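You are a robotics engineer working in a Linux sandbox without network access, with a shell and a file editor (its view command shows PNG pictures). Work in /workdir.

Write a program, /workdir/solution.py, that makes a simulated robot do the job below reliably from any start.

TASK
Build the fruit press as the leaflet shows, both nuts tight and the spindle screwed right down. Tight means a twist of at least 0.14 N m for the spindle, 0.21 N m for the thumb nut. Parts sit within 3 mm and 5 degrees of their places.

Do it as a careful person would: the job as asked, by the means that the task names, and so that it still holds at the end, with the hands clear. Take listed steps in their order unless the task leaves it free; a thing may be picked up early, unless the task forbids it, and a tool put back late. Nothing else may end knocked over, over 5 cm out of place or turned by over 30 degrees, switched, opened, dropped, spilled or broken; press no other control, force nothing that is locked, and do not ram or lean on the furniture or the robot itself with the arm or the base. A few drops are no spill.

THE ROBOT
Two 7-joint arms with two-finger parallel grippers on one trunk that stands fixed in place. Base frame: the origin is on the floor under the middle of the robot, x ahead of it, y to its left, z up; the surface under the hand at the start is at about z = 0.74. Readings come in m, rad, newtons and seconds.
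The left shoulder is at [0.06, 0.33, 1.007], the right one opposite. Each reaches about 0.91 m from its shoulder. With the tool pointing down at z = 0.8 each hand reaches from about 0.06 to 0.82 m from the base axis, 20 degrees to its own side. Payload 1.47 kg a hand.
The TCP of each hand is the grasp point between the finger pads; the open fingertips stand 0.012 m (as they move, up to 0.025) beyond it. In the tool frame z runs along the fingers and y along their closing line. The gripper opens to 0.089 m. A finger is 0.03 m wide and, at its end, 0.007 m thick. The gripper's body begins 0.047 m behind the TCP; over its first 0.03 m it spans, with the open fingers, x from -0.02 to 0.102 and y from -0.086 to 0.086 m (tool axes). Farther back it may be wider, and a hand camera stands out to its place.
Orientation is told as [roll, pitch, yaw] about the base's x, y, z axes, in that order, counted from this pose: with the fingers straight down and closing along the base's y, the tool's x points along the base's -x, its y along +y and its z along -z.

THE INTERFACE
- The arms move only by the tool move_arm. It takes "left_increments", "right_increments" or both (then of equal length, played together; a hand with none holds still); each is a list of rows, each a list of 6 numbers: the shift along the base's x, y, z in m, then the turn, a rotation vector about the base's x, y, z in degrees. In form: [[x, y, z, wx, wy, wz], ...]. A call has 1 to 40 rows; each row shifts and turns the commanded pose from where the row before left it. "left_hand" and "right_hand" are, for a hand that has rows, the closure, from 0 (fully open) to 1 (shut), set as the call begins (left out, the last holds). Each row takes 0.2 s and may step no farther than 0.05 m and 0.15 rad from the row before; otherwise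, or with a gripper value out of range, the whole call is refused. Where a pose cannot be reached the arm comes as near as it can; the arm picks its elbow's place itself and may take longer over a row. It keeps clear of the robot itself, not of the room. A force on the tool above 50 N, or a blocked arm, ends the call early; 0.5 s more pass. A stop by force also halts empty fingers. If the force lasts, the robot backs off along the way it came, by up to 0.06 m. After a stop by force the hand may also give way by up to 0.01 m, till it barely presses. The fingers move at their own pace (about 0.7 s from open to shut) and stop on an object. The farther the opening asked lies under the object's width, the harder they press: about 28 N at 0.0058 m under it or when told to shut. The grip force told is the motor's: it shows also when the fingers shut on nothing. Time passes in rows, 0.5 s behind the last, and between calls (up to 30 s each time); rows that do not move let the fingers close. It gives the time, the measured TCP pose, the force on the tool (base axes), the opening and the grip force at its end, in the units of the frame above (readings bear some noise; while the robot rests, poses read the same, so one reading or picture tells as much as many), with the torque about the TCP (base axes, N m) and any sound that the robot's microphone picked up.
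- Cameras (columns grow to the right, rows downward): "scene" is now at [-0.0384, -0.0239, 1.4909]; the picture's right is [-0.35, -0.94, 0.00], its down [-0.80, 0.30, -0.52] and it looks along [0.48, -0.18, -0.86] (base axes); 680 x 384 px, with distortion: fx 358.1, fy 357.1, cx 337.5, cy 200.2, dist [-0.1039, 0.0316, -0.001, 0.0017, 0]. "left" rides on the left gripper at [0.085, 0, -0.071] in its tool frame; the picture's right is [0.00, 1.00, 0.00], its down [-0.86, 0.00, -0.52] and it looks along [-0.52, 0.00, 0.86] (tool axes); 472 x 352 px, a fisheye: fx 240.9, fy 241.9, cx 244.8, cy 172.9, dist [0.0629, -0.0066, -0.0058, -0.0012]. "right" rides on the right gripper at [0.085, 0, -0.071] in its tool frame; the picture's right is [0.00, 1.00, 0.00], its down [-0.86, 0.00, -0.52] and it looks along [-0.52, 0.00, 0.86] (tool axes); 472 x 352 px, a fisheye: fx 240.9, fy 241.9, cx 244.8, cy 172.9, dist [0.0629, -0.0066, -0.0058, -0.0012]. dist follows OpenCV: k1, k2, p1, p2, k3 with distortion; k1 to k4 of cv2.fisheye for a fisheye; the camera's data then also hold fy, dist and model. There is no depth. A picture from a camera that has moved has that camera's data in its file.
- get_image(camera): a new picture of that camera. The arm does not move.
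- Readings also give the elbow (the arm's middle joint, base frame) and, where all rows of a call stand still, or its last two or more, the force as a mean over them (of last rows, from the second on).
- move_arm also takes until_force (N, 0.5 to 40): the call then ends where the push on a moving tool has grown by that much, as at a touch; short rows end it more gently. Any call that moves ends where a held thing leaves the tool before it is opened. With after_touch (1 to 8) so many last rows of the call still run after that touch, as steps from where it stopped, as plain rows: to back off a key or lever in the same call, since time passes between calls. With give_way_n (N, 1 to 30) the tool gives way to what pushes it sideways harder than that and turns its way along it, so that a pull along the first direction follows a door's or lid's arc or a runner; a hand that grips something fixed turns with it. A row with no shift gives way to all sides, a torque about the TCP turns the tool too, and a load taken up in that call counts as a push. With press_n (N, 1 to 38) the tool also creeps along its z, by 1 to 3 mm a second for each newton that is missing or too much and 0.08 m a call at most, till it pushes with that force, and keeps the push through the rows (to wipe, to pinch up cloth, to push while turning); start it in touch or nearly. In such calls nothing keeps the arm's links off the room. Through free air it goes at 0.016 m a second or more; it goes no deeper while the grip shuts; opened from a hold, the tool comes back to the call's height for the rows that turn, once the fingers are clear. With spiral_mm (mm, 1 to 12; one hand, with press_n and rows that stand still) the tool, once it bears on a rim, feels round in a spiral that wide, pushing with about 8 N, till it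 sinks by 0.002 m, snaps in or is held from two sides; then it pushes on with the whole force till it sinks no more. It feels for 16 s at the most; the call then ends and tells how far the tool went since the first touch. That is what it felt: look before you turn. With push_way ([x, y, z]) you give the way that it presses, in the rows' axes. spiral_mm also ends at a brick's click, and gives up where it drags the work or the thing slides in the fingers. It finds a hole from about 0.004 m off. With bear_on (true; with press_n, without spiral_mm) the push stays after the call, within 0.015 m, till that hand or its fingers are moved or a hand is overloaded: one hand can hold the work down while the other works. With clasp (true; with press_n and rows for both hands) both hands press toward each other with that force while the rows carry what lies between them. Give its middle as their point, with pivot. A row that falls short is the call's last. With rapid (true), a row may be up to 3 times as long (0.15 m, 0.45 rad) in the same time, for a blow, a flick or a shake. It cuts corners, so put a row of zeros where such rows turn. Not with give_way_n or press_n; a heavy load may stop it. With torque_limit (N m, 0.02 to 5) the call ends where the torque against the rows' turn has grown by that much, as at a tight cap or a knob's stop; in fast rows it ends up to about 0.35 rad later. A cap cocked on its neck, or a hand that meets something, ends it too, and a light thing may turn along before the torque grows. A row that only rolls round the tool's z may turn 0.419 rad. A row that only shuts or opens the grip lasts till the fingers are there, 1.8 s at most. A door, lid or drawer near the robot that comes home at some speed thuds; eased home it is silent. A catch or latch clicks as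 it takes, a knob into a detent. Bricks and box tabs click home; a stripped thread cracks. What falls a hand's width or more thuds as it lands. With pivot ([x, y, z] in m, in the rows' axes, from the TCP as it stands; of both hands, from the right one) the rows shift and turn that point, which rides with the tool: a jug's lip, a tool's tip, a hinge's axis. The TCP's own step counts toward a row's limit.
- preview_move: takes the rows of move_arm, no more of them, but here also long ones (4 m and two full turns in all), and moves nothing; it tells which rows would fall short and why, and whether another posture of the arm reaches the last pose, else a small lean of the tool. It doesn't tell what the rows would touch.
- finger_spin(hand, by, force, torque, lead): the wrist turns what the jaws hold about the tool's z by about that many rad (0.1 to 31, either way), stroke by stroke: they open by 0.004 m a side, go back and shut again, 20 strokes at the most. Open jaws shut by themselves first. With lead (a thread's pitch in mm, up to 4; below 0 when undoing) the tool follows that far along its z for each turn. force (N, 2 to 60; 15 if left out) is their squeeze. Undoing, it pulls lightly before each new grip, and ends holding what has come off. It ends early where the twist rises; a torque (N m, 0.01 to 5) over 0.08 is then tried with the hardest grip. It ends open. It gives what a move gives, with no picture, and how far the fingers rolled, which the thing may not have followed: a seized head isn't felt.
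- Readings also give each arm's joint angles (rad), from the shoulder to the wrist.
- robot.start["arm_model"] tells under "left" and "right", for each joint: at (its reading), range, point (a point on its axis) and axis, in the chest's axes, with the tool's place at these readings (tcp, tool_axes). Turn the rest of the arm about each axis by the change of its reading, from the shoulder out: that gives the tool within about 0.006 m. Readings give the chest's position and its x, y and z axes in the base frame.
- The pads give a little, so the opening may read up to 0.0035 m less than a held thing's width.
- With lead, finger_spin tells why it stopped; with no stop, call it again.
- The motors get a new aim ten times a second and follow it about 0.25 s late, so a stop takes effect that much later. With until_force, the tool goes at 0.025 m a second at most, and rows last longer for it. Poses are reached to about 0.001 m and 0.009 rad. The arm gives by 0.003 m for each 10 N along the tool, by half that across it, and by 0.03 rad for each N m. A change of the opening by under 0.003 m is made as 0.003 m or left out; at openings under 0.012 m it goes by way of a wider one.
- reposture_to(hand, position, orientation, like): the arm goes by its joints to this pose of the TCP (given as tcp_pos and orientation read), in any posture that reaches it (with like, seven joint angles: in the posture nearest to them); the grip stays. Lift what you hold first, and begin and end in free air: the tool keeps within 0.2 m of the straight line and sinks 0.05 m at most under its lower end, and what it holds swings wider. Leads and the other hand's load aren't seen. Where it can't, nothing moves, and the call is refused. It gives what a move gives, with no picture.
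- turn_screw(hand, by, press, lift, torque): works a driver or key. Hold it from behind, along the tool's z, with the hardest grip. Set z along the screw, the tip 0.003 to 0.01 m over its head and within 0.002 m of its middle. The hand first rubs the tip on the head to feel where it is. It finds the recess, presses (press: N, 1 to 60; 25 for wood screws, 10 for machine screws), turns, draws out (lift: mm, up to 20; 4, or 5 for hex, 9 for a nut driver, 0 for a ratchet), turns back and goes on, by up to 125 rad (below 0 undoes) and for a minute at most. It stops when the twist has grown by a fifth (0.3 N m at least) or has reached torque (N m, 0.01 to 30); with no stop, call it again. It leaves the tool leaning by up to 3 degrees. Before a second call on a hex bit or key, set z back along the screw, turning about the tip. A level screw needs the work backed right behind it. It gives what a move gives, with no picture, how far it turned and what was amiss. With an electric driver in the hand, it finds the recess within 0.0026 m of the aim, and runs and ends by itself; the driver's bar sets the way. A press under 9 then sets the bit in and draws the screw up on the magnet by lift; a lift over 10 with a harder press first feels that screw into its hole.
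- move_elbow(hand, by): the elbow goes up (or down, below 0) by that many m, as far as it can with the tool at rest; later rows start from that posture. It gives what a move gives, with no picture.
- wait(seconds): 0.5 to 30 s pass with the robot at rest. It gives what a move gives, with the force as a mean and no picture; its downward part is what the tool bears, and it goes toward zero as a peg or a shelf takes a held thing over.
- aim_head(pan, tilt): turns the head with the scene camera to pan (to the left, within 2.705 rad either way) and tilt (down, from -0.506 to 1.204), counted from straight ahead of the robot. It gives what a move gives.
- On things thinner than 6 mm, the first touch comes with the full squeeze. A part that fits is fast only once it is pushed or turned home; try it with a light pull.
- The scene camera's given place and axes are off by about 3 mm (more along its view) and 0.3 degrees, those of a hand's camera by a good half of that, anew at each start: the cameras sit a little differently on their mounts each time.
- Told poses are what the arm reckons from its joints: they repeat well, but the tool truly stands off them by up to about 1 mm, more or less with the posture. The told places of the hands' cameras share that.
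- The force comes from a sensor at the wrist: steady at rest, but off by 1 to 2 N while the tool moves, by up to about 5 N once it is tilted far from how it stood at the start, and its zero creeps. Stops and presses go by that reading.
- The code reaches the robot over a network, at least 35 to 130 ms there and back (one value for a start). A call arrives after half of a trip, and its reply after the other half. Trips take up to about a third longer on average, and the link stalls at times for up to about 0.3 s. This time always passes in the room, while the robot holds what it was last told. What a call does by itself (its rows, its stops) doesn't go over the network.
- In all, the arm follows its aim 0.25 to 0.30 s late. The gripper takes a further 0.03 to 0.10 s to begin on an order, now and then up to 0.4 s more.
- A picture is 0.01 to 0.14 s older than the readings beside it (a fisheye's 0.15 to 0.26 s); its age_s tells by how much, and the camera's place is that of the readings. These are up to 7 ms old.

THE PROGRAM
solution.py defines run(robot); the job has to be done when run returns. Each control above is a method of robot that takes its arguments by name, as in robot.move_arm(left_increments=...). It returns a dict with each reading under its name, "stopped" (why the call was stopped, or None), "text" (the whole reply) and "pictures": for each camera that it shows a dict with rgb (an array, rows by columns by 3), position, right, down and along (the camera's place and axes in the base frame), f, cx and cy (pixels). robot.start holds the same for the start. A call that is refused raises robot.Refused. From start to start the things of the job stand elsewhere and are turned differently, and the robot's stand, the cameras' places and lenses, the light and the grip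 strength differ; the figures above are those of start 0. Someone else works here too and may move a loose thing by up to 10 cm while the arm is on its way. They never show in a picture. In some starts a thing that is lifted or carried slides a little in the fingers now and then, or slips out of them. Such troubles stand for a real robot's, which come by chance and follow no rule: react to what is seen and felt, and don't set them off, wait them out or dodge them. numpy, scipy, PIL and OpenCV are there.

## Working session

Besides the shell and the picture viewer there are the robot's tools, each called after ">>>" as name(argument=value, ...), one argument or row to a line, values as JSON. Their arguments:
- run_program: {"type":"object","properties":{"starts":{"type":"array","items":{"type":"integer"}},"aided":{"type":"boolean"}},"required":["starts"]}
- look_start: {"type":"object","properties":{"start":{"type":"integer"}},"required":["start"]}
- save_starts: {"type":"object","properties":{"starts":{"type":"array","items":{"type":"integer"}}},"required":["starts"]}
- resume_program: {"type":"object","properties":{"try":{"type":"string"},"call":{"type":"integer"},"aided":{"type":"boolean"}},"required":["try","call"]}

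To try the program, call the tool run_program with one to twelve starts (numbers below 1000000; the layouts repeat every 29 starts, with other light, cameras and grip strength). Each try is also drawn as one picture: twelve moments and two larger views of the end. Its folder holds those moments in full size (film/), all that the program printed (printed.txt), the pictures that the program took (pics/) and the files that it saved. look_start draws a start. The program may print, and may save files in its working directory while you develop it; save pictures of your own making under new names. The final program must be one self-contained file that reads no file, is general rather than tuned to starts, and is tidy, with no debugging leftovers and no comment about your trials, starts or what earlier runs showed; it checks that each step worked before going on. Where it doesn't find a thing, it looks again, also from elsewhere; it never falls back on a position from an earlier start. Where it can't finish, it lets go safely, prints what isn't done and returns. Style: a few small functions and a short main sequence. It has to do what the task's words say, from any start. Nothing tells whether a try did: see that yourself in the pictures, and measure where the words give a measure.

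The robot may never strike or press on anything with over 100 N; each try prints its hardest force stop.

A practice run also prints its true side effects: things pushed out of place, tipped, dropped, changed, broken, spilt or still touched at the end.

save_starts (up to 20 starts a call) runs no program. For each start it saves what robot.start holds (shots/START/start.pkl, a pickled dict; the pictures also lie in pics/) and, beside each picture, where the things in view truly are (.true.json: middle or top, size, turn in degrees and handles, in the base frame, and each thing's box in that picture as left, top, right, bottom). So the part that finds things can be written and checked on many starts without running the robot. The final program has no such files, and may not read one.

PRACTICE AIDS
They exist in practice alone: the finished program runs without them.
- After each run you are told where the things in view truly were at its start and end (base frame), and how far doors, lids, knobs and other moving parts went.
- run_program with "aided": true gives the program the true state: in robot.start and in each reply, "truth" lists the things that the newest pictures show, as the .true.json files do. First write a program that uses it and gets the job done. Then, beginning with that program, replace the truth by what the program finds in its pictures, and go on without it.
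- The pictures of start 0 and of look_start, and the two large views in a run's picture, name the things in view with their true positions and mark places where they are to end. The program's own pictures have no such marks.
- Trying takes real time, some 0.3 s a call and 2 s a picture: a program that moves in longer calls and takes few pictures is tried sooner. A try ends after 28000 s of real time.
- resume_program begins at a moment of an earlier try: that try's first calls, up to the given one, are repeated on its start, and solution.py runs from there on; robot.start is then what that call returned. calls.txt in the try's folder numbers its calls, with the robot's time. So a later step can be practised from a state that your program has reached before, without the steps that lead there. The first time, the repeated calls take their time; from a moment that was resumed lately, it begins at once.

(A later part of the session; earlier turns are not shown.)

>>> run_program(
  starts=[60,65,74,78,79,81,82,84,85,72,75,80],
  aided=true,
)

```text
start 60: the program ran to its end; ended at 2046 s after 908 calls; force stops 0; side effects: none; picture: runs/033_start60/film.png
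truly, at the start (base frame, m): stave middle [0.554, 0.143, 0.801], turned -84.0 degrees; stave middle [0.629, 0.117, 0.801], turned -84.0 degrees; stave middle [0.564, 0.042, 0.801], turned -84.0 degrees; stave middle [0.636, 0.049, 0.801], turned -84.0 degrees; stave middle [0.622, 0.184, 0.801], turned -84.0 degrees; stave middle [0.561, 0.075, 0.801], turned -84.0 degrees; stave middle [0.64, 0.015, 0.801], turned -84.0 degrees; stave middle [0.568, 0.008, 0.801], turned -84.0 degrees; stave middle [0.626, 0.15, 0.801], turned -84.0 degrees; stave middle [0.551, 0.177, 0.801], turned -84.0 degrees; stave middle [0.633, 0.083, 0.801], turned -84.0 degrees; stave middle [0.558, 0.109, 0.801], turned -84.0 degrees; black hoop middle [0.355, 0.218, 0.749], turned -123.0 degrees; red top hoop middle [0.529, -0.385, 0.75], turned -89.0 degrees; pressing plate middle [0.525, -0.627, 0.761], turned -38.0 degrees; pressing block middle [0.306, -0.527, 0.806], turned -169.0 degrees
truly, at the end (base frame, m): stave middle [0.417, -0.093, 0.829], turned -120.0 degrees; stave middle [0.417, -0.147, 0.829], turned 120.0 degrees; stave middle [0.512, -0.092, 0.829], turned 120.0 degrees; stave middle [0.438, -0.073, 0.829], turned 30.0 degrees; stave middle [0.492, -0.168, 0.829], turned -151.0 degrees; stave middle [0.465, -0.175, 0.829], turned 0.0 degrees; stave middle [0.41, -0.12, 0.829], turned -90.0 degrees; stave middle [0.437, -0.168, 0.829], turned 150.0 degrees; stave middle [0.465, -0.065, 0.829], turned 0.0 degrees; stave middle [0.512, -0.147, 0.829], turned -121.0 degrees; stave middle [0.492, -0.072, 0.829], turned 150.0 degrees; black hoop middle [0.465, -0.12, 0.799], turned 0.0 degrees; red top hoop middle [0.466, -0.12, 0.877], turned 1.0 degrees; pressing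 plate middle [0.465, -0.121, 0.795], turned 19.0 degrees; pressing block middle [0.465, -0.121, 0.854], turned -94.0 degrees; crossbar middle [0.466, -0.121, 0.932], turned 90.0 degrees

start 65: the program ran to its end; ended at 1652 s after 761 calls; force stops 0; side effects: none; picture: runs/033_start65/film.png
truly, at the start (base frame, m): stave middle [0.437, 0.208, 0.801], turned -97.0 degrees; stave middle [0.504, 0.165, 0.801], turned -97.0 degrees; stave middle [0.424, 0.107, 0.801], turned -97.0 degrees; stave middle [0.495, 0.098, 0.801], turned -97.0 degrees; stave middle [0.513, 0.233, 0.801], turned -97.0 degrees; stave middle [0.428, 0.141, 0.801], turned -97.0 degrees; stave middle [0.491, 0.064, 0.801], turned -97.0 degrees; stave middle [0.42, 0.073, 0.801], turned -97.0 degrees; stave middle [0.508, 0.199, 0.801], turned -97.0 degrees; stave middle [0.441, 0.242, 0.801], turned -97.0 degrees; stave middle [0.5, 0.132, 0.801], turned -97.0 degrees; stave middle [0.433, 0.174, 0.801], turned -97.0 degrees; black hoop middle [0.285, 0.143, 0.749], turned 95.0 degrees; red top hoop middle [0.571, -0.358, 0.75], turned -12.0 degrees; pressing plate middle [0.503, -0.588, 0.761], turned -102.0 degrees; pressing block middle [0.213, -0.575, 0.806], turned 177.0 degrees
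truly, at the end (base frame, m): stave middle [0.47, -0.12, 0.829], turned -90.0 degrees; stave middle [0.443, -0.072, 0.829], turned 149.0 degrees; stave middle [0.388, -0.168, 0.829], turned 150.0 degrees; stave middle [0.388, -0.073, 0.829], turned -150.0 degrees; stave middle [0.415, -0.175, 0.829], turned -180.0 degrees; stave middle [0.367, -0.147, 0.829], turned 119.0 degrees; stave middle [0.463, -0.148, 0.829], turned -120.0 degrees; stave middle [0.368, -0.092, 0.829], turned -121.0 degrees; stave middle [0.462, -0.092, 0.829], turned -60.0 degrees; stave middle [0.415, -0.065, 0.829], turned 1.0 degrees; stave middle [0.443, -0.167, 0.829], turned -149.0 degrees; stave middle [0.361, -0.12, 0.829], turned 90.0 degrees; black hoop middle [0.416, -0.12, 0.799], turned -180.0 degrees; red top hoop middle [0.416, -0.12, 0.877], turned 1.0 degrees; pressing plate middle [0.416, -0.12, 0.795], turned -45.0 degrees; pressing block middle [0.415, -0.119, 0.854], turned -94.0 degrees

start 74: the program ran to its end; ended at 1740 s after 783 calls; force stops 0; side effects: none; picture: runs/033_start74/film.png
truly, at the start (base frame, m): stave middle [0.507, -0.015, 0.801], turned -72.0 degrees; stave middle [0.586, -0.026, 0.801], turned -72.0 degrees; stave middle [0.538, -0.112, 0.801], turned -72.0 degrees; stave middle [0.606, -0.09, 0.801], turned -72.0 degrees; stave middle [0.565, 0.039, 0.801], turned -72.0 degrees; stave middle [0.527, -0.08, 0.801], turned -72.0 degrees; stave middle [0.617, -0.123, 0.801], turned -72.0 degrees; stave middle [0.548, -0.145, 0.801], turned -72.0 degrees; stave middle [0.575, 0.007, 0.801], turned -72.0 degrees; stave middle [0.496, 0.017, 0.801], turned -72.0 degrees; stave middle [0.596, -0.058, 0.801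], turned -72.0 degrees; stave middle [0.517, -0.048, 0.801], turned -72.0 degrees; black hoop middle [0.37, 0.138, 0.749], turned 93.0 degrees; red top hoop middle [0.591, -0.539, 0.75], turned -92.0 degrees; pressing plate middle [0.432, -0.672, 0.761], turned -127.0 degrees; pressing block middle [0.704, -0.686, 0.806], turned 17.0 degrees
truly, at the end (base frame, m): stave middle [0.438, -0.222, 0.829], turned 30.0 degrees; stave middle [0.492, -0.223, 0.829], turned 150.0 degrees; stave middle [0.418, -0.297, 0.829], turned 120.0 degrees; stave middle [0.513, -0.242, 0.829], turned 120.0 degrees; stave middle [0.465, -0.215, 0.829], turned 0.0 degrees; stave middle [0.411, -0.269, 0.829], turned 90.0 degrees; stave middle [0.465, -0.325, 0.829], turned -1.0 degrees; stave middle [0.438, -0.318, 0.829], turned 148.0 degrees; stave middle [0.52, -0.27, 0.829], turned -90.0 degrees; stave middle [0.493, -0.318, 0.829], turned -149.0 degrees; stave middle [0.513, -0.297, 0.829], turned -119.0 degrees; stave middle [0.417, -0.242, 0.829], turned 60.0 degrees; black hoop middle [0.466, -0.269, 0.799], turned 0.0 degrees; red top hoop middle [0.465, -0.269, 0.877], turned 0.0 degrees; pressing plate middle [0.466, -0.27, 0.795], turned -67.0 degrees; pressing block middle [0.466, -0.27, 0.854], turned 62.0 degrees

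start 78: the program ran to its end; ended at 1617 s after 755 calls; force stops 0; side effects: none; picture: runs/033_start78/film.png
truly, at the start (base frame, m): stave middle [0.461, 0.088, 0.801], turned -66.0 degrees; stave middle [0.541, 0.086, 0.801], turned -66.0 degrees; stave middle [0.502, -0.006, 0.801], turned -66.0 degrees; stave middle [0.568, 0.023, 0.801], turned -66.0 degrees; stave middle [0.513, 0.148, 0.801], turned -66.0 degrees; stave middle [0.489, 0.025, 0.801], turned -66.0 degrees; stave middle [0.582, -0.008, 0.801], turned -66.0 degrees; stave middle [0.516, -0.037, 0.801], turned -66.0 degrees; stave middle [0.527, 0.117, 0.801], turned -66.0 degrees; stave middle [0.447, 0.119, 0.801], turned -66.0 degrees; stave middle [0.554, 0.054, 0.801], turned -66.0 degrees; stave middle [0.475, 0.057, 0.801], turned -66.0 degrees; black hoop middle [0.314, 0.18, 0.749], turned -101.0 degrees; red top hoop middle [0.501, -0.347, 0.75], turned 114.0 degrees; pressing plate middle [0.612, -0.525, 0.761], turned -92.0 degrees; pressing block middle [0.325, -0.614, 0.806], turned -41.0 degrees
truly, at the end (base frame, m): stave middle [0.387, -0.072, 0.829], turned 31.0 degrees; stave middle [0.443, -0.072, 0.829], turned 151.0 degrees; stave middle [0.387, -0.167, 0.829], turned 151.0 degrees; stave middle [0.463, -0.092, 0.829], turned -60.0 degrees; stave middle [0.415, -0.065, 0.829], turned 0.0 degrees; stave middle [0.368, -0.147, 0.829], turned 120.0 degrees; stave middle [0.415, -0.174, 0.829], turned 0.0 degrees; stave middle [0.36, -0.12, 0.829], turned -90.0 degrees; stave middle [0.47, -0.12, 0.829], turned -90.0 degrees; stave middle [0.443, -0.168, 0.829], turned -149.0 degrees; stave middle [0.463, -0.148, 0.829], turned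 -121.0 degrees; stave middle [0.368, -0.093, 0.829], turned 60.0 degrees; black hoop middle [0.415, -0.12, 0.799], turned -180.0 degrees; red top hoop middle [0.415, -0.119, 0.877], turned 180.0 degrees; pressing plate middle [0.414, -0.12, 0.795], turned -46.0 degrees; pressing block middle [0.415, -0.121, 0.854], turned 35.0 degrees

start 79: the program ran to its end; ended at 1627 s after 781 calls; force stops 0; side effects: none; picture: runs/033_start79/film.png
truly, at the start (base frame, m): stave middle [0.462, 0.115, 0.801], turned -77.0 degrees; stave middle [0.539, 0.098, 0.801], turned -77.0 degrees; stave middle [0.484, 0.015, 0.801], turned -77.0 degrees; stave middle [0.554, 0.031, 0.801], turned -77.0 degrees; stave middle [0.524, 0.164, 0.801], turned -77.0 degrees; stave middle [0.477, 0.048, 0.801], turned -77.0 degrees; stave middle [0.562, -0.002, 0.801], turned -77.0 degrees; stave middle [0.492, -0.018, 0.801], turned -77.0 degrees; stave middle [0.532, 0.131, 0.801], turned -77.0 degrees; stave middle [0.454, 0.148, 0.801], turned -77.0 degrees; stave middle [0.547, 0.065, 0.801], turned -77.0 degrees; stave middle [0.469, 0.082, 0.801], turned -77.0 degrees; black hoop middle [0.334, 0.176, 0.749], turned -84.0 degrees; red top hoop middle [0.507, -0.384, 0.75], turned 144.0 degrees; pressing plate middle [0.248, -0.601, 0.761], turned -18.0 degrees; pressing block middle [0.523, -0.19, 0.806], turned -97.0 degrees
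truly, at the end (base frame, m): stave middle [0.388, -0.073, 0.829], turned 30.0 degrees; stave middle [0.443, -0.072, 0.829], turned 149.0 degrees; stave middle [0.368, -0.148, 0.829], turned 120.0 degrees; stave middle [0.462, -0.092, 0.829], turned -59.0 degrees; stave middle [0.415, -0.065, 0.829], turned -1.0 degrees; stave middle [0.36, -0.12, 0.829], turned 90.0 degrees; stave middle [0.415, -0.175, 0.829], turned 0.0 degrees; stave middle [0.388, -0.168, 0.829], turned 151.0 degrees; stave middle [0.47, -0.12, 0.829], turned -90.0 degrees; stave middle [0.442, -0.167, 0.829], turned -151.0 degrees; stave middle [0.462, -0.148, 0.829], turned -120.0 degrees; stave middle [0.367, -0.093, 0.829], turned 59.0 degrees; black hoop middle [0.414, -0.12, 0.799], turned -179.0 degrees; red top hoop middle [0.415, -0.119, 0.877], turned -179.0 degrees; pressing plate middle [0.415, -0.119, 0.795], turned 73.0 degrees; pressing block middle [0.416, -0.12, 0.854], turned -82.0 degrees

start 81: the program ran to its end; ended at 1662 s after 1006 calls; force stops 0; side effects: none; picture: runs/033_start81/film.png
truly, at the start (base frame, m): stave middle [0.515, 0.013, 0.801], turned -88.0 degrees; stave middle [0.588, -0.019, 0.801], turned -88.0 degrees; stave middle [0.519, -0.089, 0.801], turned -88.0 degrees; stave middle [0.591, -0.087, 0.801], turned -88.0 degrees; stave middle [0.585, 0.049, 0.801], turned -88.0 degrees; stave middle [0.517, -0.055, 0.801], turned -88.0 degrees; stave middle [0.592, -0.121, 0.801], turned -88.0 degrees; stave middle [0.52, -0.123, 0.801], turned -88.0 degrees; stave middle [0.587, 0.015, 0.801], turned -88.0 degrees; stave middle [0.513, 0.046, 0.801], turned -88.0 degrees; stave middle [0.589, -0.053, 0.801],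 turned -88.0 degrees; stave middle [0.516, -0.021, 0.801], turned -88.0 degrees; black hoop middle [0.323, 0.081, 0.749], turned 89.0 degrees; red top hoop middle [0.461, -0.457, 0.75], turned 168.0 degrees; pressing plate middle [0.508, -0.662, 0.761], turned -11.0 degrees; pressing block middle [0.661, -0.493, 0.806], turned -127.0 degrees
truly, at the end (base frame, m): stave middle [0.388, -0.172, 0.829], turned 30.0 degrees; stave middle [0.443, -0.172, 0.829], turned 150.0 degrees; stave middle [0.367, -0.247, 0.829], turned 120.0 degrees; stave middle [0.463, -0.192, 0.829], turned 120.0 degrees; stave middle [0.415, -0.165, 0.829], turned 0.0 degrees; stave middle [0.36, -0.22, 0.829], turned 90.0 degrees; stave middle [0.415, -0.275, 0.829], turned 0.0 degrees; stave middle [0.389, -0.266, 0.829], turned 150.0 degrees; stave middle [0.47, -0.22, 0.829], turned -90.0 degrees; stave middle [0.443, -0.268, 0.829], turned -149.0 degrees; stave middle [0.463, -0.248, 0.829], turned -120.0 degrees; stave middle [0.367, -0.192, 0.829], turned 59.0 degrees; black hoop middle [0.416, -0.22, 0.799], turned 1.0 degrees; red top hoop middle [0.414, -0.221, 0.877], turned -179.0 degrees; pressing plate middle [0.415, -0.219, 0.795], turned 33.0 degrees; pressing block middle [0.415, -0.218, 0.854], turned -98.0 degrees

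start 82: the program ran to its end; ended at 1689 s after 801 calls; force stops 0; side effects: none; picture: runs/033_start82/film.png
truly, at the start (base frame, m): stave middle [0.512, 0.142, 0.801], turned -66.0 degrees; stave middle [0.591, 0.14, 0.801], turned -66.0 degrees; stave middle [0.552, 0.048, 0.801], turned -66.0 degrees; stave middle [0.618, 0.077, 0.801], turned -66.0 degrees; stave middle [0.564, 0.202, 0.801], turned -66.0 degrees; stave middle [0.539, 0.08, 0.801], turned -66.0 degrees; stave middle [0.632, 0.046, 0.801], turned -66.0 degrees; stave middle [0.566, 0.017, 0.801], turned -66.0 degrees; stave middle [0.578, 0.171, 0.801], turned -66.0 degrees; stave middle [0.498, 0.173, 0.801], turned -66.0 degrees; stave middle [0.605, 0.108, 0.801], turned -66.0 degrees; stave middle [0.525, 0.111, 0.801], turned -66.0 degrees; black hoop middle [0.353, 0.169, 0.749], turned -98.0 degrees; red top hoop middle [0.58, -0.298, 0.75], turned 88.0 degrees; pressing plate middle [0.625, -0.454, 0.761], turned 12.0 degrees; pressing block middle [0.442, -0.341, 0.806], turned 123.0 degrees
truly, at the end (base frame, m): stave middle [0.52, -0.12, 0.829], turned -91.0 degrees; stave middle [0.411, -0.12, 0.829], turned -90.0 degrees; stave middle [0.418, -0.092, 0.829], turned -120.0 degrees; stave middle [0.512, -0.092, 0.829], turned 120.0 degrees; stave middle [0.438, -0.168, 0.829], turned -32.0 degrees; stave middle [0.492, -0.168, 0.829], turned -151.0 degrees; stave middle [0.465, -0.175, 0.829], turned 0.0 degrees; stave middle [0.437, -0.073, 0.829], turned -150.0 degrees; stave middle [0.418, -0.148, 0.829], turned -59.0 degrees; stave middle [0.465, -0.065, 0.829], turned 1.0 degrees; stave middle [0.493, -0.072, 0.829], turned 150.0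 degrees; stave middle [0.513, -0.148, 0.829], turned 60.0 degrees; black hoop middle [0.466, -0.119, 0.799], turned 180.0 degrees; red top hoop middle [0.467, -0.12, 0.877], turned -179.0 degrees; pressing plate middle [0.464, -0.12, 0.795], turned 57.0 degrees; pressing block middle [0.464, -0.121, 0.854], turned 154.0 degrees

start 84: the program ran to its end; ended at 1670 s after 778 calls; force stops 0; side effects: none; picture: runs/033_start84/film.png
truly, at the start (base frame, m): stave middle [0.533, 0.025, 0.801], turned -88.0 degrees; stave middle [0.606, -0.006, 0.801], turned -88.0 degrees; stave middle [0.536, -0.077, 0.801], turned -88.0 degrees; stave middle [0.608, -0.074, 0.801], turned -88.0 degrees; stave middle [0.604, 0.062, 0.801], turned -88.0 degrees; stave middle [0.535, -0.043, 0.801], turned -88.0 degrees; stave middle [0.609, -0.108, 0.801], turned -88.0 degrees; stave middle [0.537, -0.111, 0.801], turned -88.0 degrees; stave middle [0.605, 0.028, 0.801], turned -88.0 degrees; stave middle [0.532, 0.059, 0.801], turned -88.0 degrees; stave middle [0.607, -0.04, 0.801], turned -88.0 degrees; stave middle [0.534, -0.009, 0.801], turned -88.0 degrees; black hoop middle [0.379, 0.001, 0.749], turned -75.0 degrees; red top hoop middle [0.503, -0.49, 0.75], turned 112.0 degrees; pressing plate middle [0.501, -0.721, 0.761], turned 120.0 degrees; pressing block middle [0.66, -0.527, 0.806], turned -175.0 degrees
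truly, at the end (base frame, m): stave middle [0.438, -0.222, 0.829], turned 31.0 degrees; stave middle [0.492, -0.223, 0.829], turned 150.0 degrees; stave middle [0.418, -0.297, 0.829], turned 120.0 degrees; stave middle [0.513, -0.242, 0.829], turned 120.0 degrees; stave middle [0.465, -0.215, 0.829], turned 0.0 degrees; stave middle [0.411, -0.27, 0.829], turned 90.0 degrees; stave middle [0.465, -0.325, 0.829], turned -180.0 degrees; stave middle [0.438, -0.317, 0.829], turned 150.0 degrees; stave middle [0.52, -0.27, 0.829], turned -90.0 degrees; stave middle [0.493, -0.318, 0.829], turned -149.0 degrees; stave middle [0.513, -0.298, 0.829], turned -120.0 degrees; stave middle [0.417, -0.243, 0.829], turned 59.0 degrees; black hoop middle [0.466, -0.271, 0.799], turned 180.0 degrees; red top hoop middle [0.466, -0.27, 0.877], turned -179.0 degrees; pressing plate middle [0.466, -0.27, 0.795], turned -179.0 degrees; pressing block middle [0.467, -0.269, 0.854], turned -145.0 degrees

start 85: the program ran to its end; ended at 1918 s after 837 calls; force stops 0; side effects: none; picture: runs/033_start85/film.png
truly, at the start (base frame, m): stave middle [0.484, 0.008, 0.801], turned -92.0 degrees; stave middle [0.555, -0.029, 0.801], turned -92.0 degrees; stave middle [0.48, -0.094, 0.801], turned -92.0 degrees; stave middle [0.552, -0.097, 0.801], turned -92.0 degrees; stave middle [0.558, 0.039, 0.801], turned -92.0 degrees; stave middle [0.481, -0.06, 0.801], turned -92.0 degrees; stave middle [0.55, -0.131, 0.801], turned -92.0 degrees; stave middle [0.479, -0.128, 0.801], turned -92.0 degrees; stave middle [0.556, 0.005, 0.801], turned -92.0 degrees; stave middle [0.486, 0.042, 0.801], turned -92.0 degrees; stave middle [0.553, -0.063, 0.801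], turned -92.0 degrees; stave middle [0.483, -0.026, 0.801], turned -92.0 degrees; black hoop middle [0.324, -0.01, 0.749], turned -77.0 degrees; red top hoop middle [0.53, -0.528, 0.75], turned -23.0 degrees; pressing plate middle [0.26, -0.794, 0.761], turned 50.0 degrees; pressing block middle [0.361, -0.689, 0.806], turned -174.0 degrees
truly, at the end (base frame, m): stave middle [0.463, -0.243, 0.829], turned 120.0 degrees; stave middle [0.443, -0.223, 0.829], turned 150.0 degrees; stave middle [0.367, -0.297, 0.829], turned 120.0 degrees; stave middle [0.443, -0.318, 0.829], turned -150.0 degrees; stave middle [0.415, -0.215, 0.829], turned 0.0 degrees; stave middle [0.361, -0.27, 0.829], turned 90.0 degrees; stave middle [0.388, -0.222, 0.829], turned -148.0 degrees; stave middle [0.388, -0.318, 0.829], turned 150.0 degrees; stave middle [0.47, -0.27, 0.829], turned -90.0 degrees; stave middle [0.415, -0.325, 0.829], turned 0.0 degrees; stave middle [0.463, -0.298, 0.829], turned 60.0 degrees; stave middle [0.368, -0.242, 0.829], turned 59.0 degrees; black hoop middle [0.415, -0.27, 0.799], turned 179.0 degrees; red top hoop middle [0.417, -0.271, 0.877], turned 1.0 degrees; pressing plate middle [0.415, -0.27, 0.795], turned 124.0 degrees; pressing block middle [0.415, -0.271, 0.854], turned -176.0 degrees

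start 72: the program ran to its end; ended at 2515 s after 1094 calls; force stops 0; side effects: none; picture: runs/033_start72/film.png
truly, at the start (base frame, m): stave middle [0.668, 0.179, 0.801], turned -83.0 degrees; stave middle [0.744, 0.155, 0.801], turned -83.0 degrees; stave middle [0.681, 0.078, 0.801], turned -83.0 degrees; stave middle [0.752, 0.087, 0.801], turned -83.0 degrees; stave middle [0.735, 0.222, 0.801], turned -83.0 degrees; stave middle [0.677, 0.112, 0.801], turned -83.0 degrees; stave middle [0.757, 0.053, 0.801], turned -83.0 degrees; stave middle [0.685, 0.044, 0.801], turned -83.0 degrees; stave middle [0.739, 0.188, 0.801], turned -83.0 degrees; stave middle [0.664, 0.213, 0.801], turned -83.0 degrees; stave middle [0.748, 0.121, 0.801], turned -83.0 degrees; stave middle [0.672, 0.146, 0.801], turned -83.0 degrees; black hoop middle [0.52, 0.033, 0.749], turned -90.0 degrees; red top hoop middle [0.677, -0.39, 0.75], turned -141.0 degrees; pressing plate middle [0.859, -0.531, 0.761], turned -15.0 degrees; pressing block middle [0.709, -0.694, 0.806], turned 127.0 degrees
truly, at the end (base frame, m): stave middle [0.663, -0.143, 0.829], turned -60.0 degrees; stave middle [0.662, -0.198, 0.829], turned 60.0 degrees; stave middle [0.567, -0.142, 0.829], turned -120.0 degrees; stave middle [0.567, -0.198, 0.829], turned -60.0 degrees; stave middle [0.615, -0.115, 0.829], turned 0.0 degrees; stave middle [0.588, -0.122, 0.829], turned 29.0 degrees; stave middle [0.588, -0.217, 0.829], turned 150.0 degrees; stave middle [0.615, -0.225, 0.829], turned 179.0 degrees; stave middle [0.67, -0.17, 0.829], turned -90.0 degrees; stave middle [0.643, -0.123, 0.829], turned 150.0 degrees; stave middle [0.56, -0.17, 0.829], turned -90.0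 degrees; stave middle [0.642, -0.217, 0.829], turned 30.0 degrees; black hoop middle [0.616, -0.17, 0.799], turned -179.0 degrees; red top hoop middle [0.616, -0.17, 0.877], turned 180.0 degrees; pressing plate middle [0.615, -0.171, 0.795], turned 15.0 degrees; pressing block middle [0.616, -0.171, 0.854], turned 172.0 degrees

start 75: the program ran to its end; ended at 2077 s after 942 calls; force stops 0; side effects: none; picture: runs/033_start75/film.png
truly, at the start (base frame, m): stave middle [0.656, 0.124, 0.801], turned -70.0 degrees; stave middle [0.736, 0.117, 0.801], turned -70.0 degrees; stave middle [0.692, 0.028, 0.801], turned -70.0 degrees; stave middle [0.759, 0.053, 0.801], turned -70.0 degrees; stave middle [0.712, 0.181, 0.801], turned -70.0 degrees; stave middle [0.68, 0.06, 0.801], turned -70.0 degrees; stave middle [0.771, 0.021, 0.801], turned -70.0 degrees; stave middle [0.703, -0.004, 0.801], turned -70.0 degrees; stave middle [0.724, 0.149, 0.801], turned -70.0 degrees; stave middle [0.644, 0.156, 0.801], turned -70.0 degrees; stave middle [0.747, 0.085, 0.801], turned -70.0 degrees; stave middle [0.668, 0.092, 0.801], turned -70.0 degrees; black hoop middle [0.487, 0.054, 0.749], turned -85.0 degrees; red top hoop middle [0.723, -0.465, 0.75], turned -111.0 degrees; pressing plate middle [0.516, -0.674, 0.761], turned 74.0 degrees; pressing block middle [0.69, -0.649, 0.806], turned -115.0 degrees
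truly, at the end (base frame, m): stave middle [0.662, -0.142, 0.829], turned -60.0 degrees; stave middle [0.643, -0.122, 0.829], turned -31.0 degrees; stave middle [0.588, -0.123, 0.829], turned 30.0 degrees; stave middle [0.567, -0.197, 0.829], turned -60.0 degrees; stave middle [0.615, -0.225, 0.829], turned 0.0 degrees; stave middle [0.642, -0.217, 0.829], turned 30.0 degrees; stave middle [0.588, -0.218, 0.829], turned -30.0 degrees; stave middle [0.567, -0.143, 0.829], turned -120.0 degrees; stave middle [0.67, -0.17, 0.829], turned -90.0 degrees; stave middle [0.615, -0.115, 0.829], turned -1.0 degrees; stave middle [0.561, -0.17, 0.829], turned -90.0 degrees; stave middle [0.662, -0.197, 0.829], turned 60.0 degrees; black hoop middle [0.614, -0.17, 0.799], turned -179.0 degrees; red top hoop middle [0.616, -0.17, 0.877], turned 1.0 degrees; pressing plate middle [0.616, -0.17, 0.795], turned 119.0 degrees; pressing block middle [0.616, -0.17, 0.854], turned -71.0 degrees

start 80: the program ran to its end; ended at 1835 s after 869 calls; force stops 0; side effects: none; picture: runs/033_start80/film.png
truly, at the start (base frame, m): stave middle [0.63, 0.152, 0.801], turned -100.0 degrees; stave middle [0.695, 0.107, 0.801], turned -100.0 degrees; stave middle [0.613, 0.052, 0.801], turned -100.0 degrees; stave middle [0.684, 0.04, 0.801], turned -100.0 degrees; stave middle [0.707, 0.174, 0.801], turned -100.0 degrees; stave middle [0.619, 0.085, 0.801], turned -100.0 degrees; stave middle [0.678, 0.006, 0.801], turned -100.0 degrees; stave middle [0.607, 0.018, 0.801], turned -100.0 degrees; stave middle [0.701, 0.14, 0.801], turned -100.0 degrees; stave middle [0.636, 0.186, 0.801], turned -100.0 degrees; stave middle [0.69, 0.073, 0.801], turned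 -100.0 degrees; stave middle [0.624, 0.119, 0.801], turned -100.0 degrees; black hoop middle [0.436, 0.061, 0.749], turned -85.0 degrees; red top hoop middle [0.665, -0.463, 0.75], turned -83.0 degrees; pressing plate middle [0.536, -0.72, 0.761], turned -148.0 degrees; pressing block middle [0.649, -0.692, 0.806], turned 175.0 degrees
truly, at the end (base frame, m): stave middle [0.51, -0.22, 0.829], turned -90.0 degrees; stave middle [0.538, -0.267, 0.829], turned 150.0 degrees; stave middle [0.62, -0.219, 0.829], turned -89.0 degrees; stave middle [0.612, -0.192, 0.829], turned -60.0 degrees; stave middle [0.593, -0.267, 0.829], turned -150.0 degrees; stave middle [0.593, -0.172, 0.829], turned 150.0 degrees; stave middle [0.565, -0.165, 0.829], turned 0.0 degrees; stave middle [0.565, -0.275, 0.829], turned 0.0 degrees; stave middle [0.538, -0.172, 0.829], turned 29.0 degrees; stave middle [0.517, -0.192, 0.829], turned 59.0 degrees; stave middle [0.517, -0.248, 0.829], turned -59.0 degrees; black hoop middle [0.565, -0.22, 0.799], turned -179.0 degrees; red top hoop middle [0.565, -0.219, 0.877], turned 1.0 degrees; pressing block middle [0.567, -0.219, 0.854], turned -140.0 degrees; crossbar middle [0.566, -0.221, 0.932], turned -90.0 degrees; spindle middle [0.566, -0.221, 0.956], turned 126.0 degrees
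```

```bash
cd /workdir; for d in runs/033_*; do echo $d $(grep -c 'spun.*twist' $d/log.txt); grep -vE "^ *[0-9]+ +[0-9]+s " $d/log.txt | uniq -c; done
```

```text
runs/033_start60 3
      1 stave: it has slipped out of the fingers
      1 stave: there is no way to grip it
      1 crossbar: it is not where it was
      1 spindle: it has slipped out of the fingers
runs/033_start65 3
      1 plate: it has slipped out of the fingers
runs/033_start72 3
      2 stave: it has slipped out of the fingers
      1 crossbar: it has slipped out of the fingers
      1 thumb nut: it is not where it was
runs/033_start74 3
      1 black hoop: it is not where it was
runs/033_start75 3
runs/033_start78 3
runs/033_start79 3
runs/033_start80 3
runs/033_start81 0
      1 crossbar: it is not as it was left
      1 crossbar: the grip has failed
      6 crossbar: it is lost
      1 Stopped at the step 'crossbar': it is lost. Not done: crossbar, first thumb nut, second thumb nut, spindle.
runs/033_start82 3
      1 black hoop: it is not where it was
runs/033_start84 3
      1 spindle: the grip has failed
runs/033_start85 3
      1 block: it has slipped out of the fingers
      1 stave: it has slipped out of the fingers
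      1 thumb nut: it is not where it was
```

```bash
cd /workdir; wc -l src/*; cat src/main.py; cat src/steps.py
```

```text
  156 src/geometry.py
  164 src/hand.py
  173 src/look.py
   23 src/main.py
   61 src/parts.py
  389 src/plan.py
   68 src/search.py
  333 src/steps.py
  120 src/vision.py
 1487 total


def run(robot):
    bench = Bench(robot)
    steps = {
        "finding the parts": lambda: survey(bench),
        "plate": lambda: mount(bench, bench.plate, on_base(bench, 34, 16)),
        "block": lambda: mount(bench, bench.block, on_base(bench, 48, 28)),
        "staves": lambda: mount_staves(bench),
        "black hoop": lambda: mount(bench, bench.black_hoop, on_base(bench, 50, 94)),
        "red hoop": lambda: mount(bench, bench.red_hoop, on_base(bench, 126, 18)),
        "crossbar": lambda: mount(bench, bench.bar, on_base(bench, 184, 30, yaws=[90])),
        "first thumb nut": lambda: mount_nut(bench, bench.nuts[0], -1),
        "second thumb nut": lambda: mount_nut(bench, bench.nuts[1], 1),
        "spindle": lambda: mount_spindle(bench),
    }
    for number, (name, step) in enumerate(steps.items()):
        try:
            step()
        except Trouble as trouble:
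            print(f"Stopped at the step '{name}': {trouble}. Not done: {', '.join(list(steps)[number:])}.")
            break
    park(bench)


# ---------------------------------------------------------------- picking and placing

PROBES = [(0, 0), (0, 0), *(around(1.5 * MM, angle)[:2] for angle in (0, 180, 90, 270))]


def hover(bench, plan):
    """Look at the thing from just above. Returns how it has shifted from where the plan expects it."""
    hand, thing, planned = plan.hand, plan.thing, plan.thing.pose
    seen, lying = bench.rack if thing in bench.racked() else thing, tilt_of(planned) < 170
    views = [look_at(bench, hand, (planned @ thing.middle)[:3, 3])] if lying else []
    travel(bench, hand, backed(plan.pick, APPROACH), opening=plan.grip.wide)
    pose, match = refit(bench, seen, [*views, hand.look()], seen.pose, (2, 2, 1, 1, 1, 1.5) if lying else (3, 3, 0, 0, 0, 1.5 * (thing.period > 90)))
    log("hover", seen.name, match, (pose - seen.pose)[:3, 3] / MM, turn_of(pose @ inverse(seen.pose)))
    if match < (0.33 if bench.mishaps else 0.45):
        raise Trouble("it is not where it was")
    bench.put(seen, pose)
    return thing.pose @ inverse(planned)


def close_on(hand, tool, grip):
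    """Feel the last way to a pose and close the fingers on what should be there."""
    hand.line_up(backed(tool, 28 * MM), tool[:3, 3])
    short = hand.creep(tool, force=4)
    width = hand.grip(0) if short < 3 * MM else 0
    log("gripped", short / MM, width / MM, hand.read("contact_force"))
    if not -3 * MM < width - grip.width < 2 * MM:
        hand.grip(grip.wide)
        hand.move(backed(tool, APPROACH), pace=0.5)
        raise Trouble("the grip has failed")


def take(bench, plan):
    """Grip a thing and lift it."""
    hand = plan.hand
    if hand.mount is None:
        calibrate(bench, hand)
    change = hover(bench, plan)
    close_on(hand, change @ plan.pick, plan.grip)
    hand.held, plan.thing.pose = plan.grip.pose, None
    hand.move(*(change @ pose for pose in plan.lift[:1] + plan.lift[3::2] + plan.lift[-1:]), pace=0.6)


def in_hand(hand, thing):
    """Measure how a thing sits in the fingers, from the edges that stay when the hand moves.
    Returns the views taken, or none if they do not show it."""
    views, here = [hand.look()], hand.pose
    inward = bearing_of(hand.shoulder - here[:3, 3]) + 180 * (hand.wrist(here)[0] < 0.3)
    for turn in (-40, 40):
        hand.move(shifted(here, *around(0.035, inward + turn)))
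        views.append(hand.look())
    overlay = copy.copy(views[0])
    overlay.images = [view.image for view in views]
    pads = frame(apply(hand.held, (0, 0, 0.015)), (0, 0, bearing_of(hand.held[:3, 1]) - 90))

    def match_from(*pitches):
        slips = [(0, 0, z, 0, pitch, 0) for z in (0, -2.5, -5, -8) for pitch in sorted({*pitches, *np.negative(pitches)}, key=abs)]
        return fit([overlay], thing.shape, here @ inverse(hand.held), (), (1, 0.5, 2, 1, 2, 1), pads, slips)

    pose, match = match_from(0, 2, 4.5, 8)
    if match < 0.6 and (swung := match_from(*range(11, 30, 3)))[1] > match + 0.1:
        pose, match = swung
    log("in hand", thing.name, match, "foot", (hand.held @ inverse(here) @ pose)[:3, 3] / MM, turn_of(hand.held @ inverse(here) @ pose), true_gap(hand, thing, pose, here))
    if match < 0.42:
        return []
    hand.held = inverse(pose) @ here
    return views


def lower(plan, place):
    """Lower the held thing through the mouth of its seat till it bears. Tells whether it may be let go."""
    hand, thing, seat = plan.hand, plan.thing, plan.seat
    home, depth = place @ hand.held, seat.depth
    corners = apply(shifted(place, z=depth + 4 * MM), np.multiply([thing.shape.low, thing.shape.high], (1, 1, 0)))
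    hand.line_up(shifted(home, z=depth + 4 * MM), corners)
    hand.creep(shifted(home, z=depth - 8 * MM), force=3, step=1.5 * MM)
    log("mouth", (hand.pose - home)[:3, 3] / MM - (0, 0, depth / MM), turn_of(hand.pose @ inverse(home)), hand.read("contact_force"))
    if seat.threaded or thing.shape is BAR and (hand.pose - home)[2, 3] > depth - 5 * MM:
        hand.feel_in()
        log("felt", (hand.pose - home)[:3, 3] / MM, hand.read("contact_force"), hand.latest["stopped"], extras(hand.latest))
    if seat.threaded and (hand.pose - home)[2, 3] < -15 * MM:
        raise Trouble("it slides over the thread")
    if seat.threaded:
        short = hand.creep(shifted(hand.pose, z=15 * MM), force=6, step=2 * MM)
        log("pulled", short / MM, hand.read("contact_force"), hand.latest["stopped"])
        return short > 11 * MM
    if (hand.pose - home)[2, 3] < depth - 3 * MM:
        hand.creep(shifted(hand.pose, z=(home - hand.pose)[2, 3] - 4 * MM), force=8, step=3 * MM)
    log("touch", (hand.pose - home)[:3, 3] / MM, hand.read("contact_force"), hand.read("grip_width") / MM, (hand.pose - place @ plan.grip.pose)[2, 3] / MM)
    slides_home = thing.shape is STAVE and (hand.pose - place @ plan.grip.pose)[2, 3] < depth - 3.5 * MM
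    arrived = (hand.pose - home)[2, 3] < 4.5 * MM
    hand.move(shifted(hand.pose, z=1.5 * MM))
    return arrived or slides_home


def enter(bench, plan):
    """Bring the held thing into its seat."""
    hand, thing, anchor = plan.hand, plan.thing, plan.seat.anchor
    stand = hand.base if anchor is bench.base else anchor.pose
    for probe in PROBES:
        travel(bench, hand, bench.sky(plan.goal @ hand.held, (thing, hand.held)), (thing, hand.held))
        if not (views := in_hand(hand, thing)):
            continue
        home = stand @ plan.place @ hand.held
        if bench.room(hand, plan.goal @ hand.held, plan.grip.shut, thing) < -3 * MM or hand.wrist(home)[0] > FULL_STRETCH + 5 * MM:
            raise Trouble("it has slid too far in the fingers")
        above = hand.within_reach(shifted(home, z=plan.seat.depth + 9 * MM))
        travel(bench, hand, shifted(above, z=15 * MM), (thing, hand.held))
        if hand.creep(above, force=4) > 4 * MM:
            continue
        views.append(hand.look())
        for view in views:
            view.blockers.append((thing.shape, view.tool @ inverse(hand.held)))
        shape, others = bench.looks(anchor)
        seen, match = fit(views, shape, stand, others, (1, 1, 0.5, 0, 0, 0.1))
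        log("anchor", match, (seen - stand)[:3, 3] / MM, turn_of(seen @ inverse(stand)))
        if lower(plan, seen @ plan.place @ frame((*probe, 0))):
            return
    raise Trouble("it does not go in")


def arc(tool, thing, held):
    """A way down to just above a pose, which lays the held thing level again if it has swung down."""
    out = overhang(tool, thing, held)
    return [shifted(tool, *out[:2] * (1 - cos), np.linalg.norm(out) * sin + 15 * MM) for cos, sin, _ in (around(1, a) for a in (90, 60, 30, 0))]


def set_down(bench, hand, thing, tool):
    """Lower the held thing onto the table."""
    path = arc(tool, thing, hand.held)
    travel(bench, hand, bench.sky(path[0], (thing, hand.held)), (thing, hand.held))
    short = hand.creep(*path, force=6)
    if short > 0.04 + np.linalg.norm(overhang(tool, thing, hand.held)):
        raise Trouble("something is in the way")
    if short < 4 * MM:
        hand.creep(shifted(tool, z=-4 * MM), force=3, step=1.5 * MM)
    log("set down", (hand.pose - tool)[:3, 3] / MM, hand.read("contact_force"))


def let_go(bench, plan):
    hand = plan.hand
    hand.held = None
    hand.grip(plan.grip.loose)
    hand.move(backed(hand.pose, 0.04) if plan.thing is bench.spindle else shifted(hand.pose, z=0.04), pace=0.6)


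def put_aside(bench, plan):
    """Leave the held thing on a free spot."""
    hand, thing = plan.hand, plan.thing

    def cost(tool):
        rooms = [gap(thing.shape, pose @ inverse(hand.held), bench.bodies()) for pose in arc(tool, thing, hand.held)]
        return strain(hand, tool) + crowding(min(bench.room(hand, tool, plan.grip.loose), *rooms))

    tools = [stop.places[0] @ twin @ hand.held for stop in bench.table_stops(thing) for twin in thing.twins]
    set_down(bench, hand, thing, min(sorted(tools, key=functools.partial(strain, hand))[:60], key=cost))
    let_go(bench, plan)


def inspect(bench, hand, thing):
    """Measure a thing where it was left: from where the hand is and, if in doubt, from all round."""
    views, turns = [hand.look()], (0, -6, 6, -12, 12, -18, 18) if thing is bench.spindle else (0,)
    for doubt in (False, True):
        views += look_around(bench, hand, (thing.pose @ thing.middle)[:3, 3]) if doubt else []
        pose, match = fit(views, thing.shape, thing.pose, bench.bodies(thing), (1.5, 1.5, 3, 1, 1, 2), thing.middle,
                          [(0, 0, 0, 0, 0, turn) for turn in turns])
        log("sits", thing.name, match, (pose - thing.pose)[:3, 3] / MM, turn_of(pose @ inverse(thing.pose)))
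        if match > 0.45:
            return pose
    raise Trouble("it is not as it was left")


def put(bench, plan):
    """Bring the held thing home, let go and see that it sits there."""
    hand, thing = plan.hand, plan.thing
    if plan.seat.anchor is bench.table:
        set_down(bench, hand, thing, plan.goal @ hand.held)
    else:
        enter(bench, plan)
    let_go(bench, plan)
    thing.pose = plan.goal
    if thing.shape is NUT and not plan.seat.threaded:
        return find_again(bench, thing, None)
    pose = inspect(bench, hand, thing)
    if apart(pose @ thing.middle, plan.goal @ thing.middle) > 7 * MM:
        raise Trouble("it is not home")
    if plan.seat.threaded:
        thing.pose = plan.goal @ yawed(turn_of(inverse(plan.goal) @ pose)[2])


def lies_at(bench, thing, pose):
    """Look for a thing at a pose, or somewhat higher or lower, and note it if it is there."""
    views = look_around(bench, bench.right, (pose @ thing.middle)[:3, 3])
    found, match = fit(views, thing.shape, pose, bench.bodies(thing), (1.5, 1.5, 3, 1, 1, 2), thing.middle,
                       [(0, 0, z, 0, 0, 0) for z in sorted(range(-20, 21, 4), key=abs)])
    log("lies at", thing.name, match, (found - pose)[:3, 3] / MM, turn_of(found @ inverse(pose)))
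    if there := match > (0.6 if thing.shape is STAVE else 0.5):
        thing.pose = found
    return there


def find_again(bench, thing, near, expected=None):
    """Forget where a thing was and look for it: at a pose where it is expected, near a point, or anywhere."""
    if thing in bench.racked():
        locate(bench, bench.rack, bench.rack.pose[:3, 3])
    near = (near if thing.pose is None else thing.pose[:3, 3]) * (1, 1, 0) + (0, 0, TABLE_Z)
    thing.pose = None
    if expected is None or np.linalg.norm((expected[:3, 3] - near)[:2]) > 0.06 + thing.shape.radius or not lies_at(bench, thing, expected):
        locate(bench, thing, near)


def recover(bench, plan):
    """After a mishap: put down what is still held, and find the thing again."""
    hand = plan.hand
    for _ in range(3):
        if hand.held is not None and hand.read("grip_width") > plan.grip.width / 2:
            with contextlib.suppress(Trouble):
                put_aside(bench, plan)
    hand.held = None
    find_again(bench, plan.thing, hand.pose[:3, 3], plan.goal if plan.seat.depth else None)


def drag(bench, hand, tool, way):
    """Set the fingertips on a thing and draw it along."""
    travel(bench, hand, shifted(tool, z=0.03), opening=0)
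    short = hand.creep(shifted(tool, z=-0.02), force=3)
    hand.creep(*(shifted(hand.pose, *way[:2] * share, -2 * MM) for share in (0, 1)), force=20)
    log("dragged", hand.side, way / MM, short / MM, hand.read("contact_force"), hand.latest["stopped"])
    hand.move(shifted(hand.pose, z=0.02), pace=0.5)


def free(bench, things):
    """Where no way is found: make room round one of the things, another each time, and find it again."""
    stuck = [thing for thing in things if thing.fallen or thing.shape is NUT] or things
    thing = stuck[bench.mishaps.count(None) % len(stuck)]
    if thing.pose is not None and (thing.fallen or thing.shape is NUT) and (way_out := next(ways_out(bench, thing), None)):
        drag(bench, *way_out)
    find_again(bench, thing, bench.base.pose[:3, 3])


def install(bench, things, seat):
    """Bring one of the things into a seat, if possible one that lies in the way. Returns which."""
    for _ in range(16):
        plan, first = None, bench.strays(things) if bench.mishaps.count(None) % 3 < 2 else []
        try:
            plan = next_leg(bench, first or [thing for thing in things if thing.pose is not None], seat)
            log("PLAN", plan.thing.name, plan.seat.anchor.name, plan.place[:3, 3] / MM, desc(plan))
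            take(bench, plan)
            put(bench, plan)
            if plan.seat is seat:
                bench.mishaps = []
                return plan.thing
        except Trouble as trouble:
            print(f"{things[0].name}: {trouble}")
            if bench.mishaps.count(None) > 4 and not plan:
                raise
            bench.mishaps += [plan.hand, plan.grip] if plan else [None]
            with contextlib.suppress(Trouble):
                recover(bench, plan) if plan else free(bench, first or things)
    raise Trouble("it could not be put in its place")


# ---------------------------------------------------------------- screwing

def tighten(bench, thing, grip, pitch, stroke, torque, height):
    """Screw a nut or the spindle down from above until it is tight at its height over the base."""
    hand = bench.right
    thing.pose, match = fit(look_around(bench, hand, (thing.pose @ thing.middle)[:3, 3]), thing.shape, thing.pose, bench.bodies(thing),
                            (1, 1, 2, 0, 0, 5 * (thing.period > 90)), thing.middle)
    axis = thing.pose[:2, 3]
    log("axis", match, apply(inverse(bench.base.pose), thing.pose[:3, 3]) / MM)
    for _ in range(16):
        tool = min((thing.pose @ twin @ grip.pose for twin in thing.twins), key=lambda pose: abs(hand.wrist(pose)[1] - 55))
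        if np.linalg.norm((tool - hand.pose)[:2, 3]) > 5 * MM or hand.contorted():
            travel(bench, hand, backed(tool, 28 * MM), opening=grip.wide)
        close_on(hand, tool, grip)
        by = stroke or np.radians(hand.wrist(tool)[1] + 125)
        reply = hand.call("finger_spin", hand=hand.side, by=by, lead=pitch / MM, torque=torque, force=20)
        left = hand.pose @ inverse(grip.pose)
        thing.pose = frame((*axis, left[2, 3]), (0, 0, bearing_of(left[:3, 0])))
        log("spun", by, hand.wrist(hand.pose)[1], (thing.pose[2, 3] - TABLE_Z) / MM, reply["stopped"], extras(reply))
        hand.move(backed(hand.pose, 28 * MM), opening=grip.wide)
        seen = inspect(bench, hand, thing)
        thing.pose = frame((*axis, seen[2, 3]), (0, 0, bearing_of(seen[:3, 0])))
        if reply["stopped"] and (seen - bench.base.pose)[2, 3] < height + 4 * MM:
            return
    raise Trouble("it does not get tight")


# ---------------------------------------------------------------- the job

def on_base(bench, z, depth, at=(0, 0), yaws=(0,), threaded=False):
    return Seat(bench.base, [frame(np.multiply((*at, z), MM), (0, 0, yaw)) for yaw in yaws], depth * MM, threaded)


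def mount(bench, thing, seat):
    locate(bench, thing, thing.pose[:3, 3])
    install(bench, [thing], seat)
    save(bench, thing.name.replace(" ", "_"))


def mount_staves(bench):
    """The slots by the posts take a stave held by its edges, so two end staves are freed first."""
    loose = list(bench.staves)
    locate(bench, bench.rack, bench.rack.pose[:3, 3])
    for angle in (0, 30, 90, 270, 60, 330, 300, 120, 150, 180, 210, 240):
        choice = loose if angle > 30 else [stave for stave in loose if bench.staves.index(stave) in (2, 3, 8, 9)]
        loose.remove(install(bench, choice, on_base(bench, 34, 16, around(55, angle)[:2], [angle + 90])))
    save(bench, "staves")


def screw_on(bench, thing, seat, grip, **thread):
    """Start a nut or the spindle on its thread and tighten it. If it comes off, it is started anew."""
    for attempt in range(3):
        if not (attempt and lies_at(bench, thing, thing.pose)):
            mount(bench, thing, seat)
        try:
            return tighten(bench, thing, grip, **thread)
        except Trouble as trouble:
            print(f"{thing.name}: {trouble}")
            bench.right.grip(grip.wide)
    raise Trouble("it could not be tightened")


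def mount_nut(bench, nut, side):
    seat = on_base(bench, 208, 6, (0, side * 100), threaded=True)
    screw_on(bench, nut, seat, NUT_GRIPS[3], pitch=1.5 * MM, stroke=30, torque=0.3, height=199 * MM)


def mount_spindle(bench):
    seat = on_base(bench, 198, 2, yaws=range(0, 180, 20), threaded=True)
    screw_on(bench, bench.spindle, seat, SPINDLE_GRIPS[0], pitch=4 * MM, stroke=None, torque=0.21, height=181 * MM)
```

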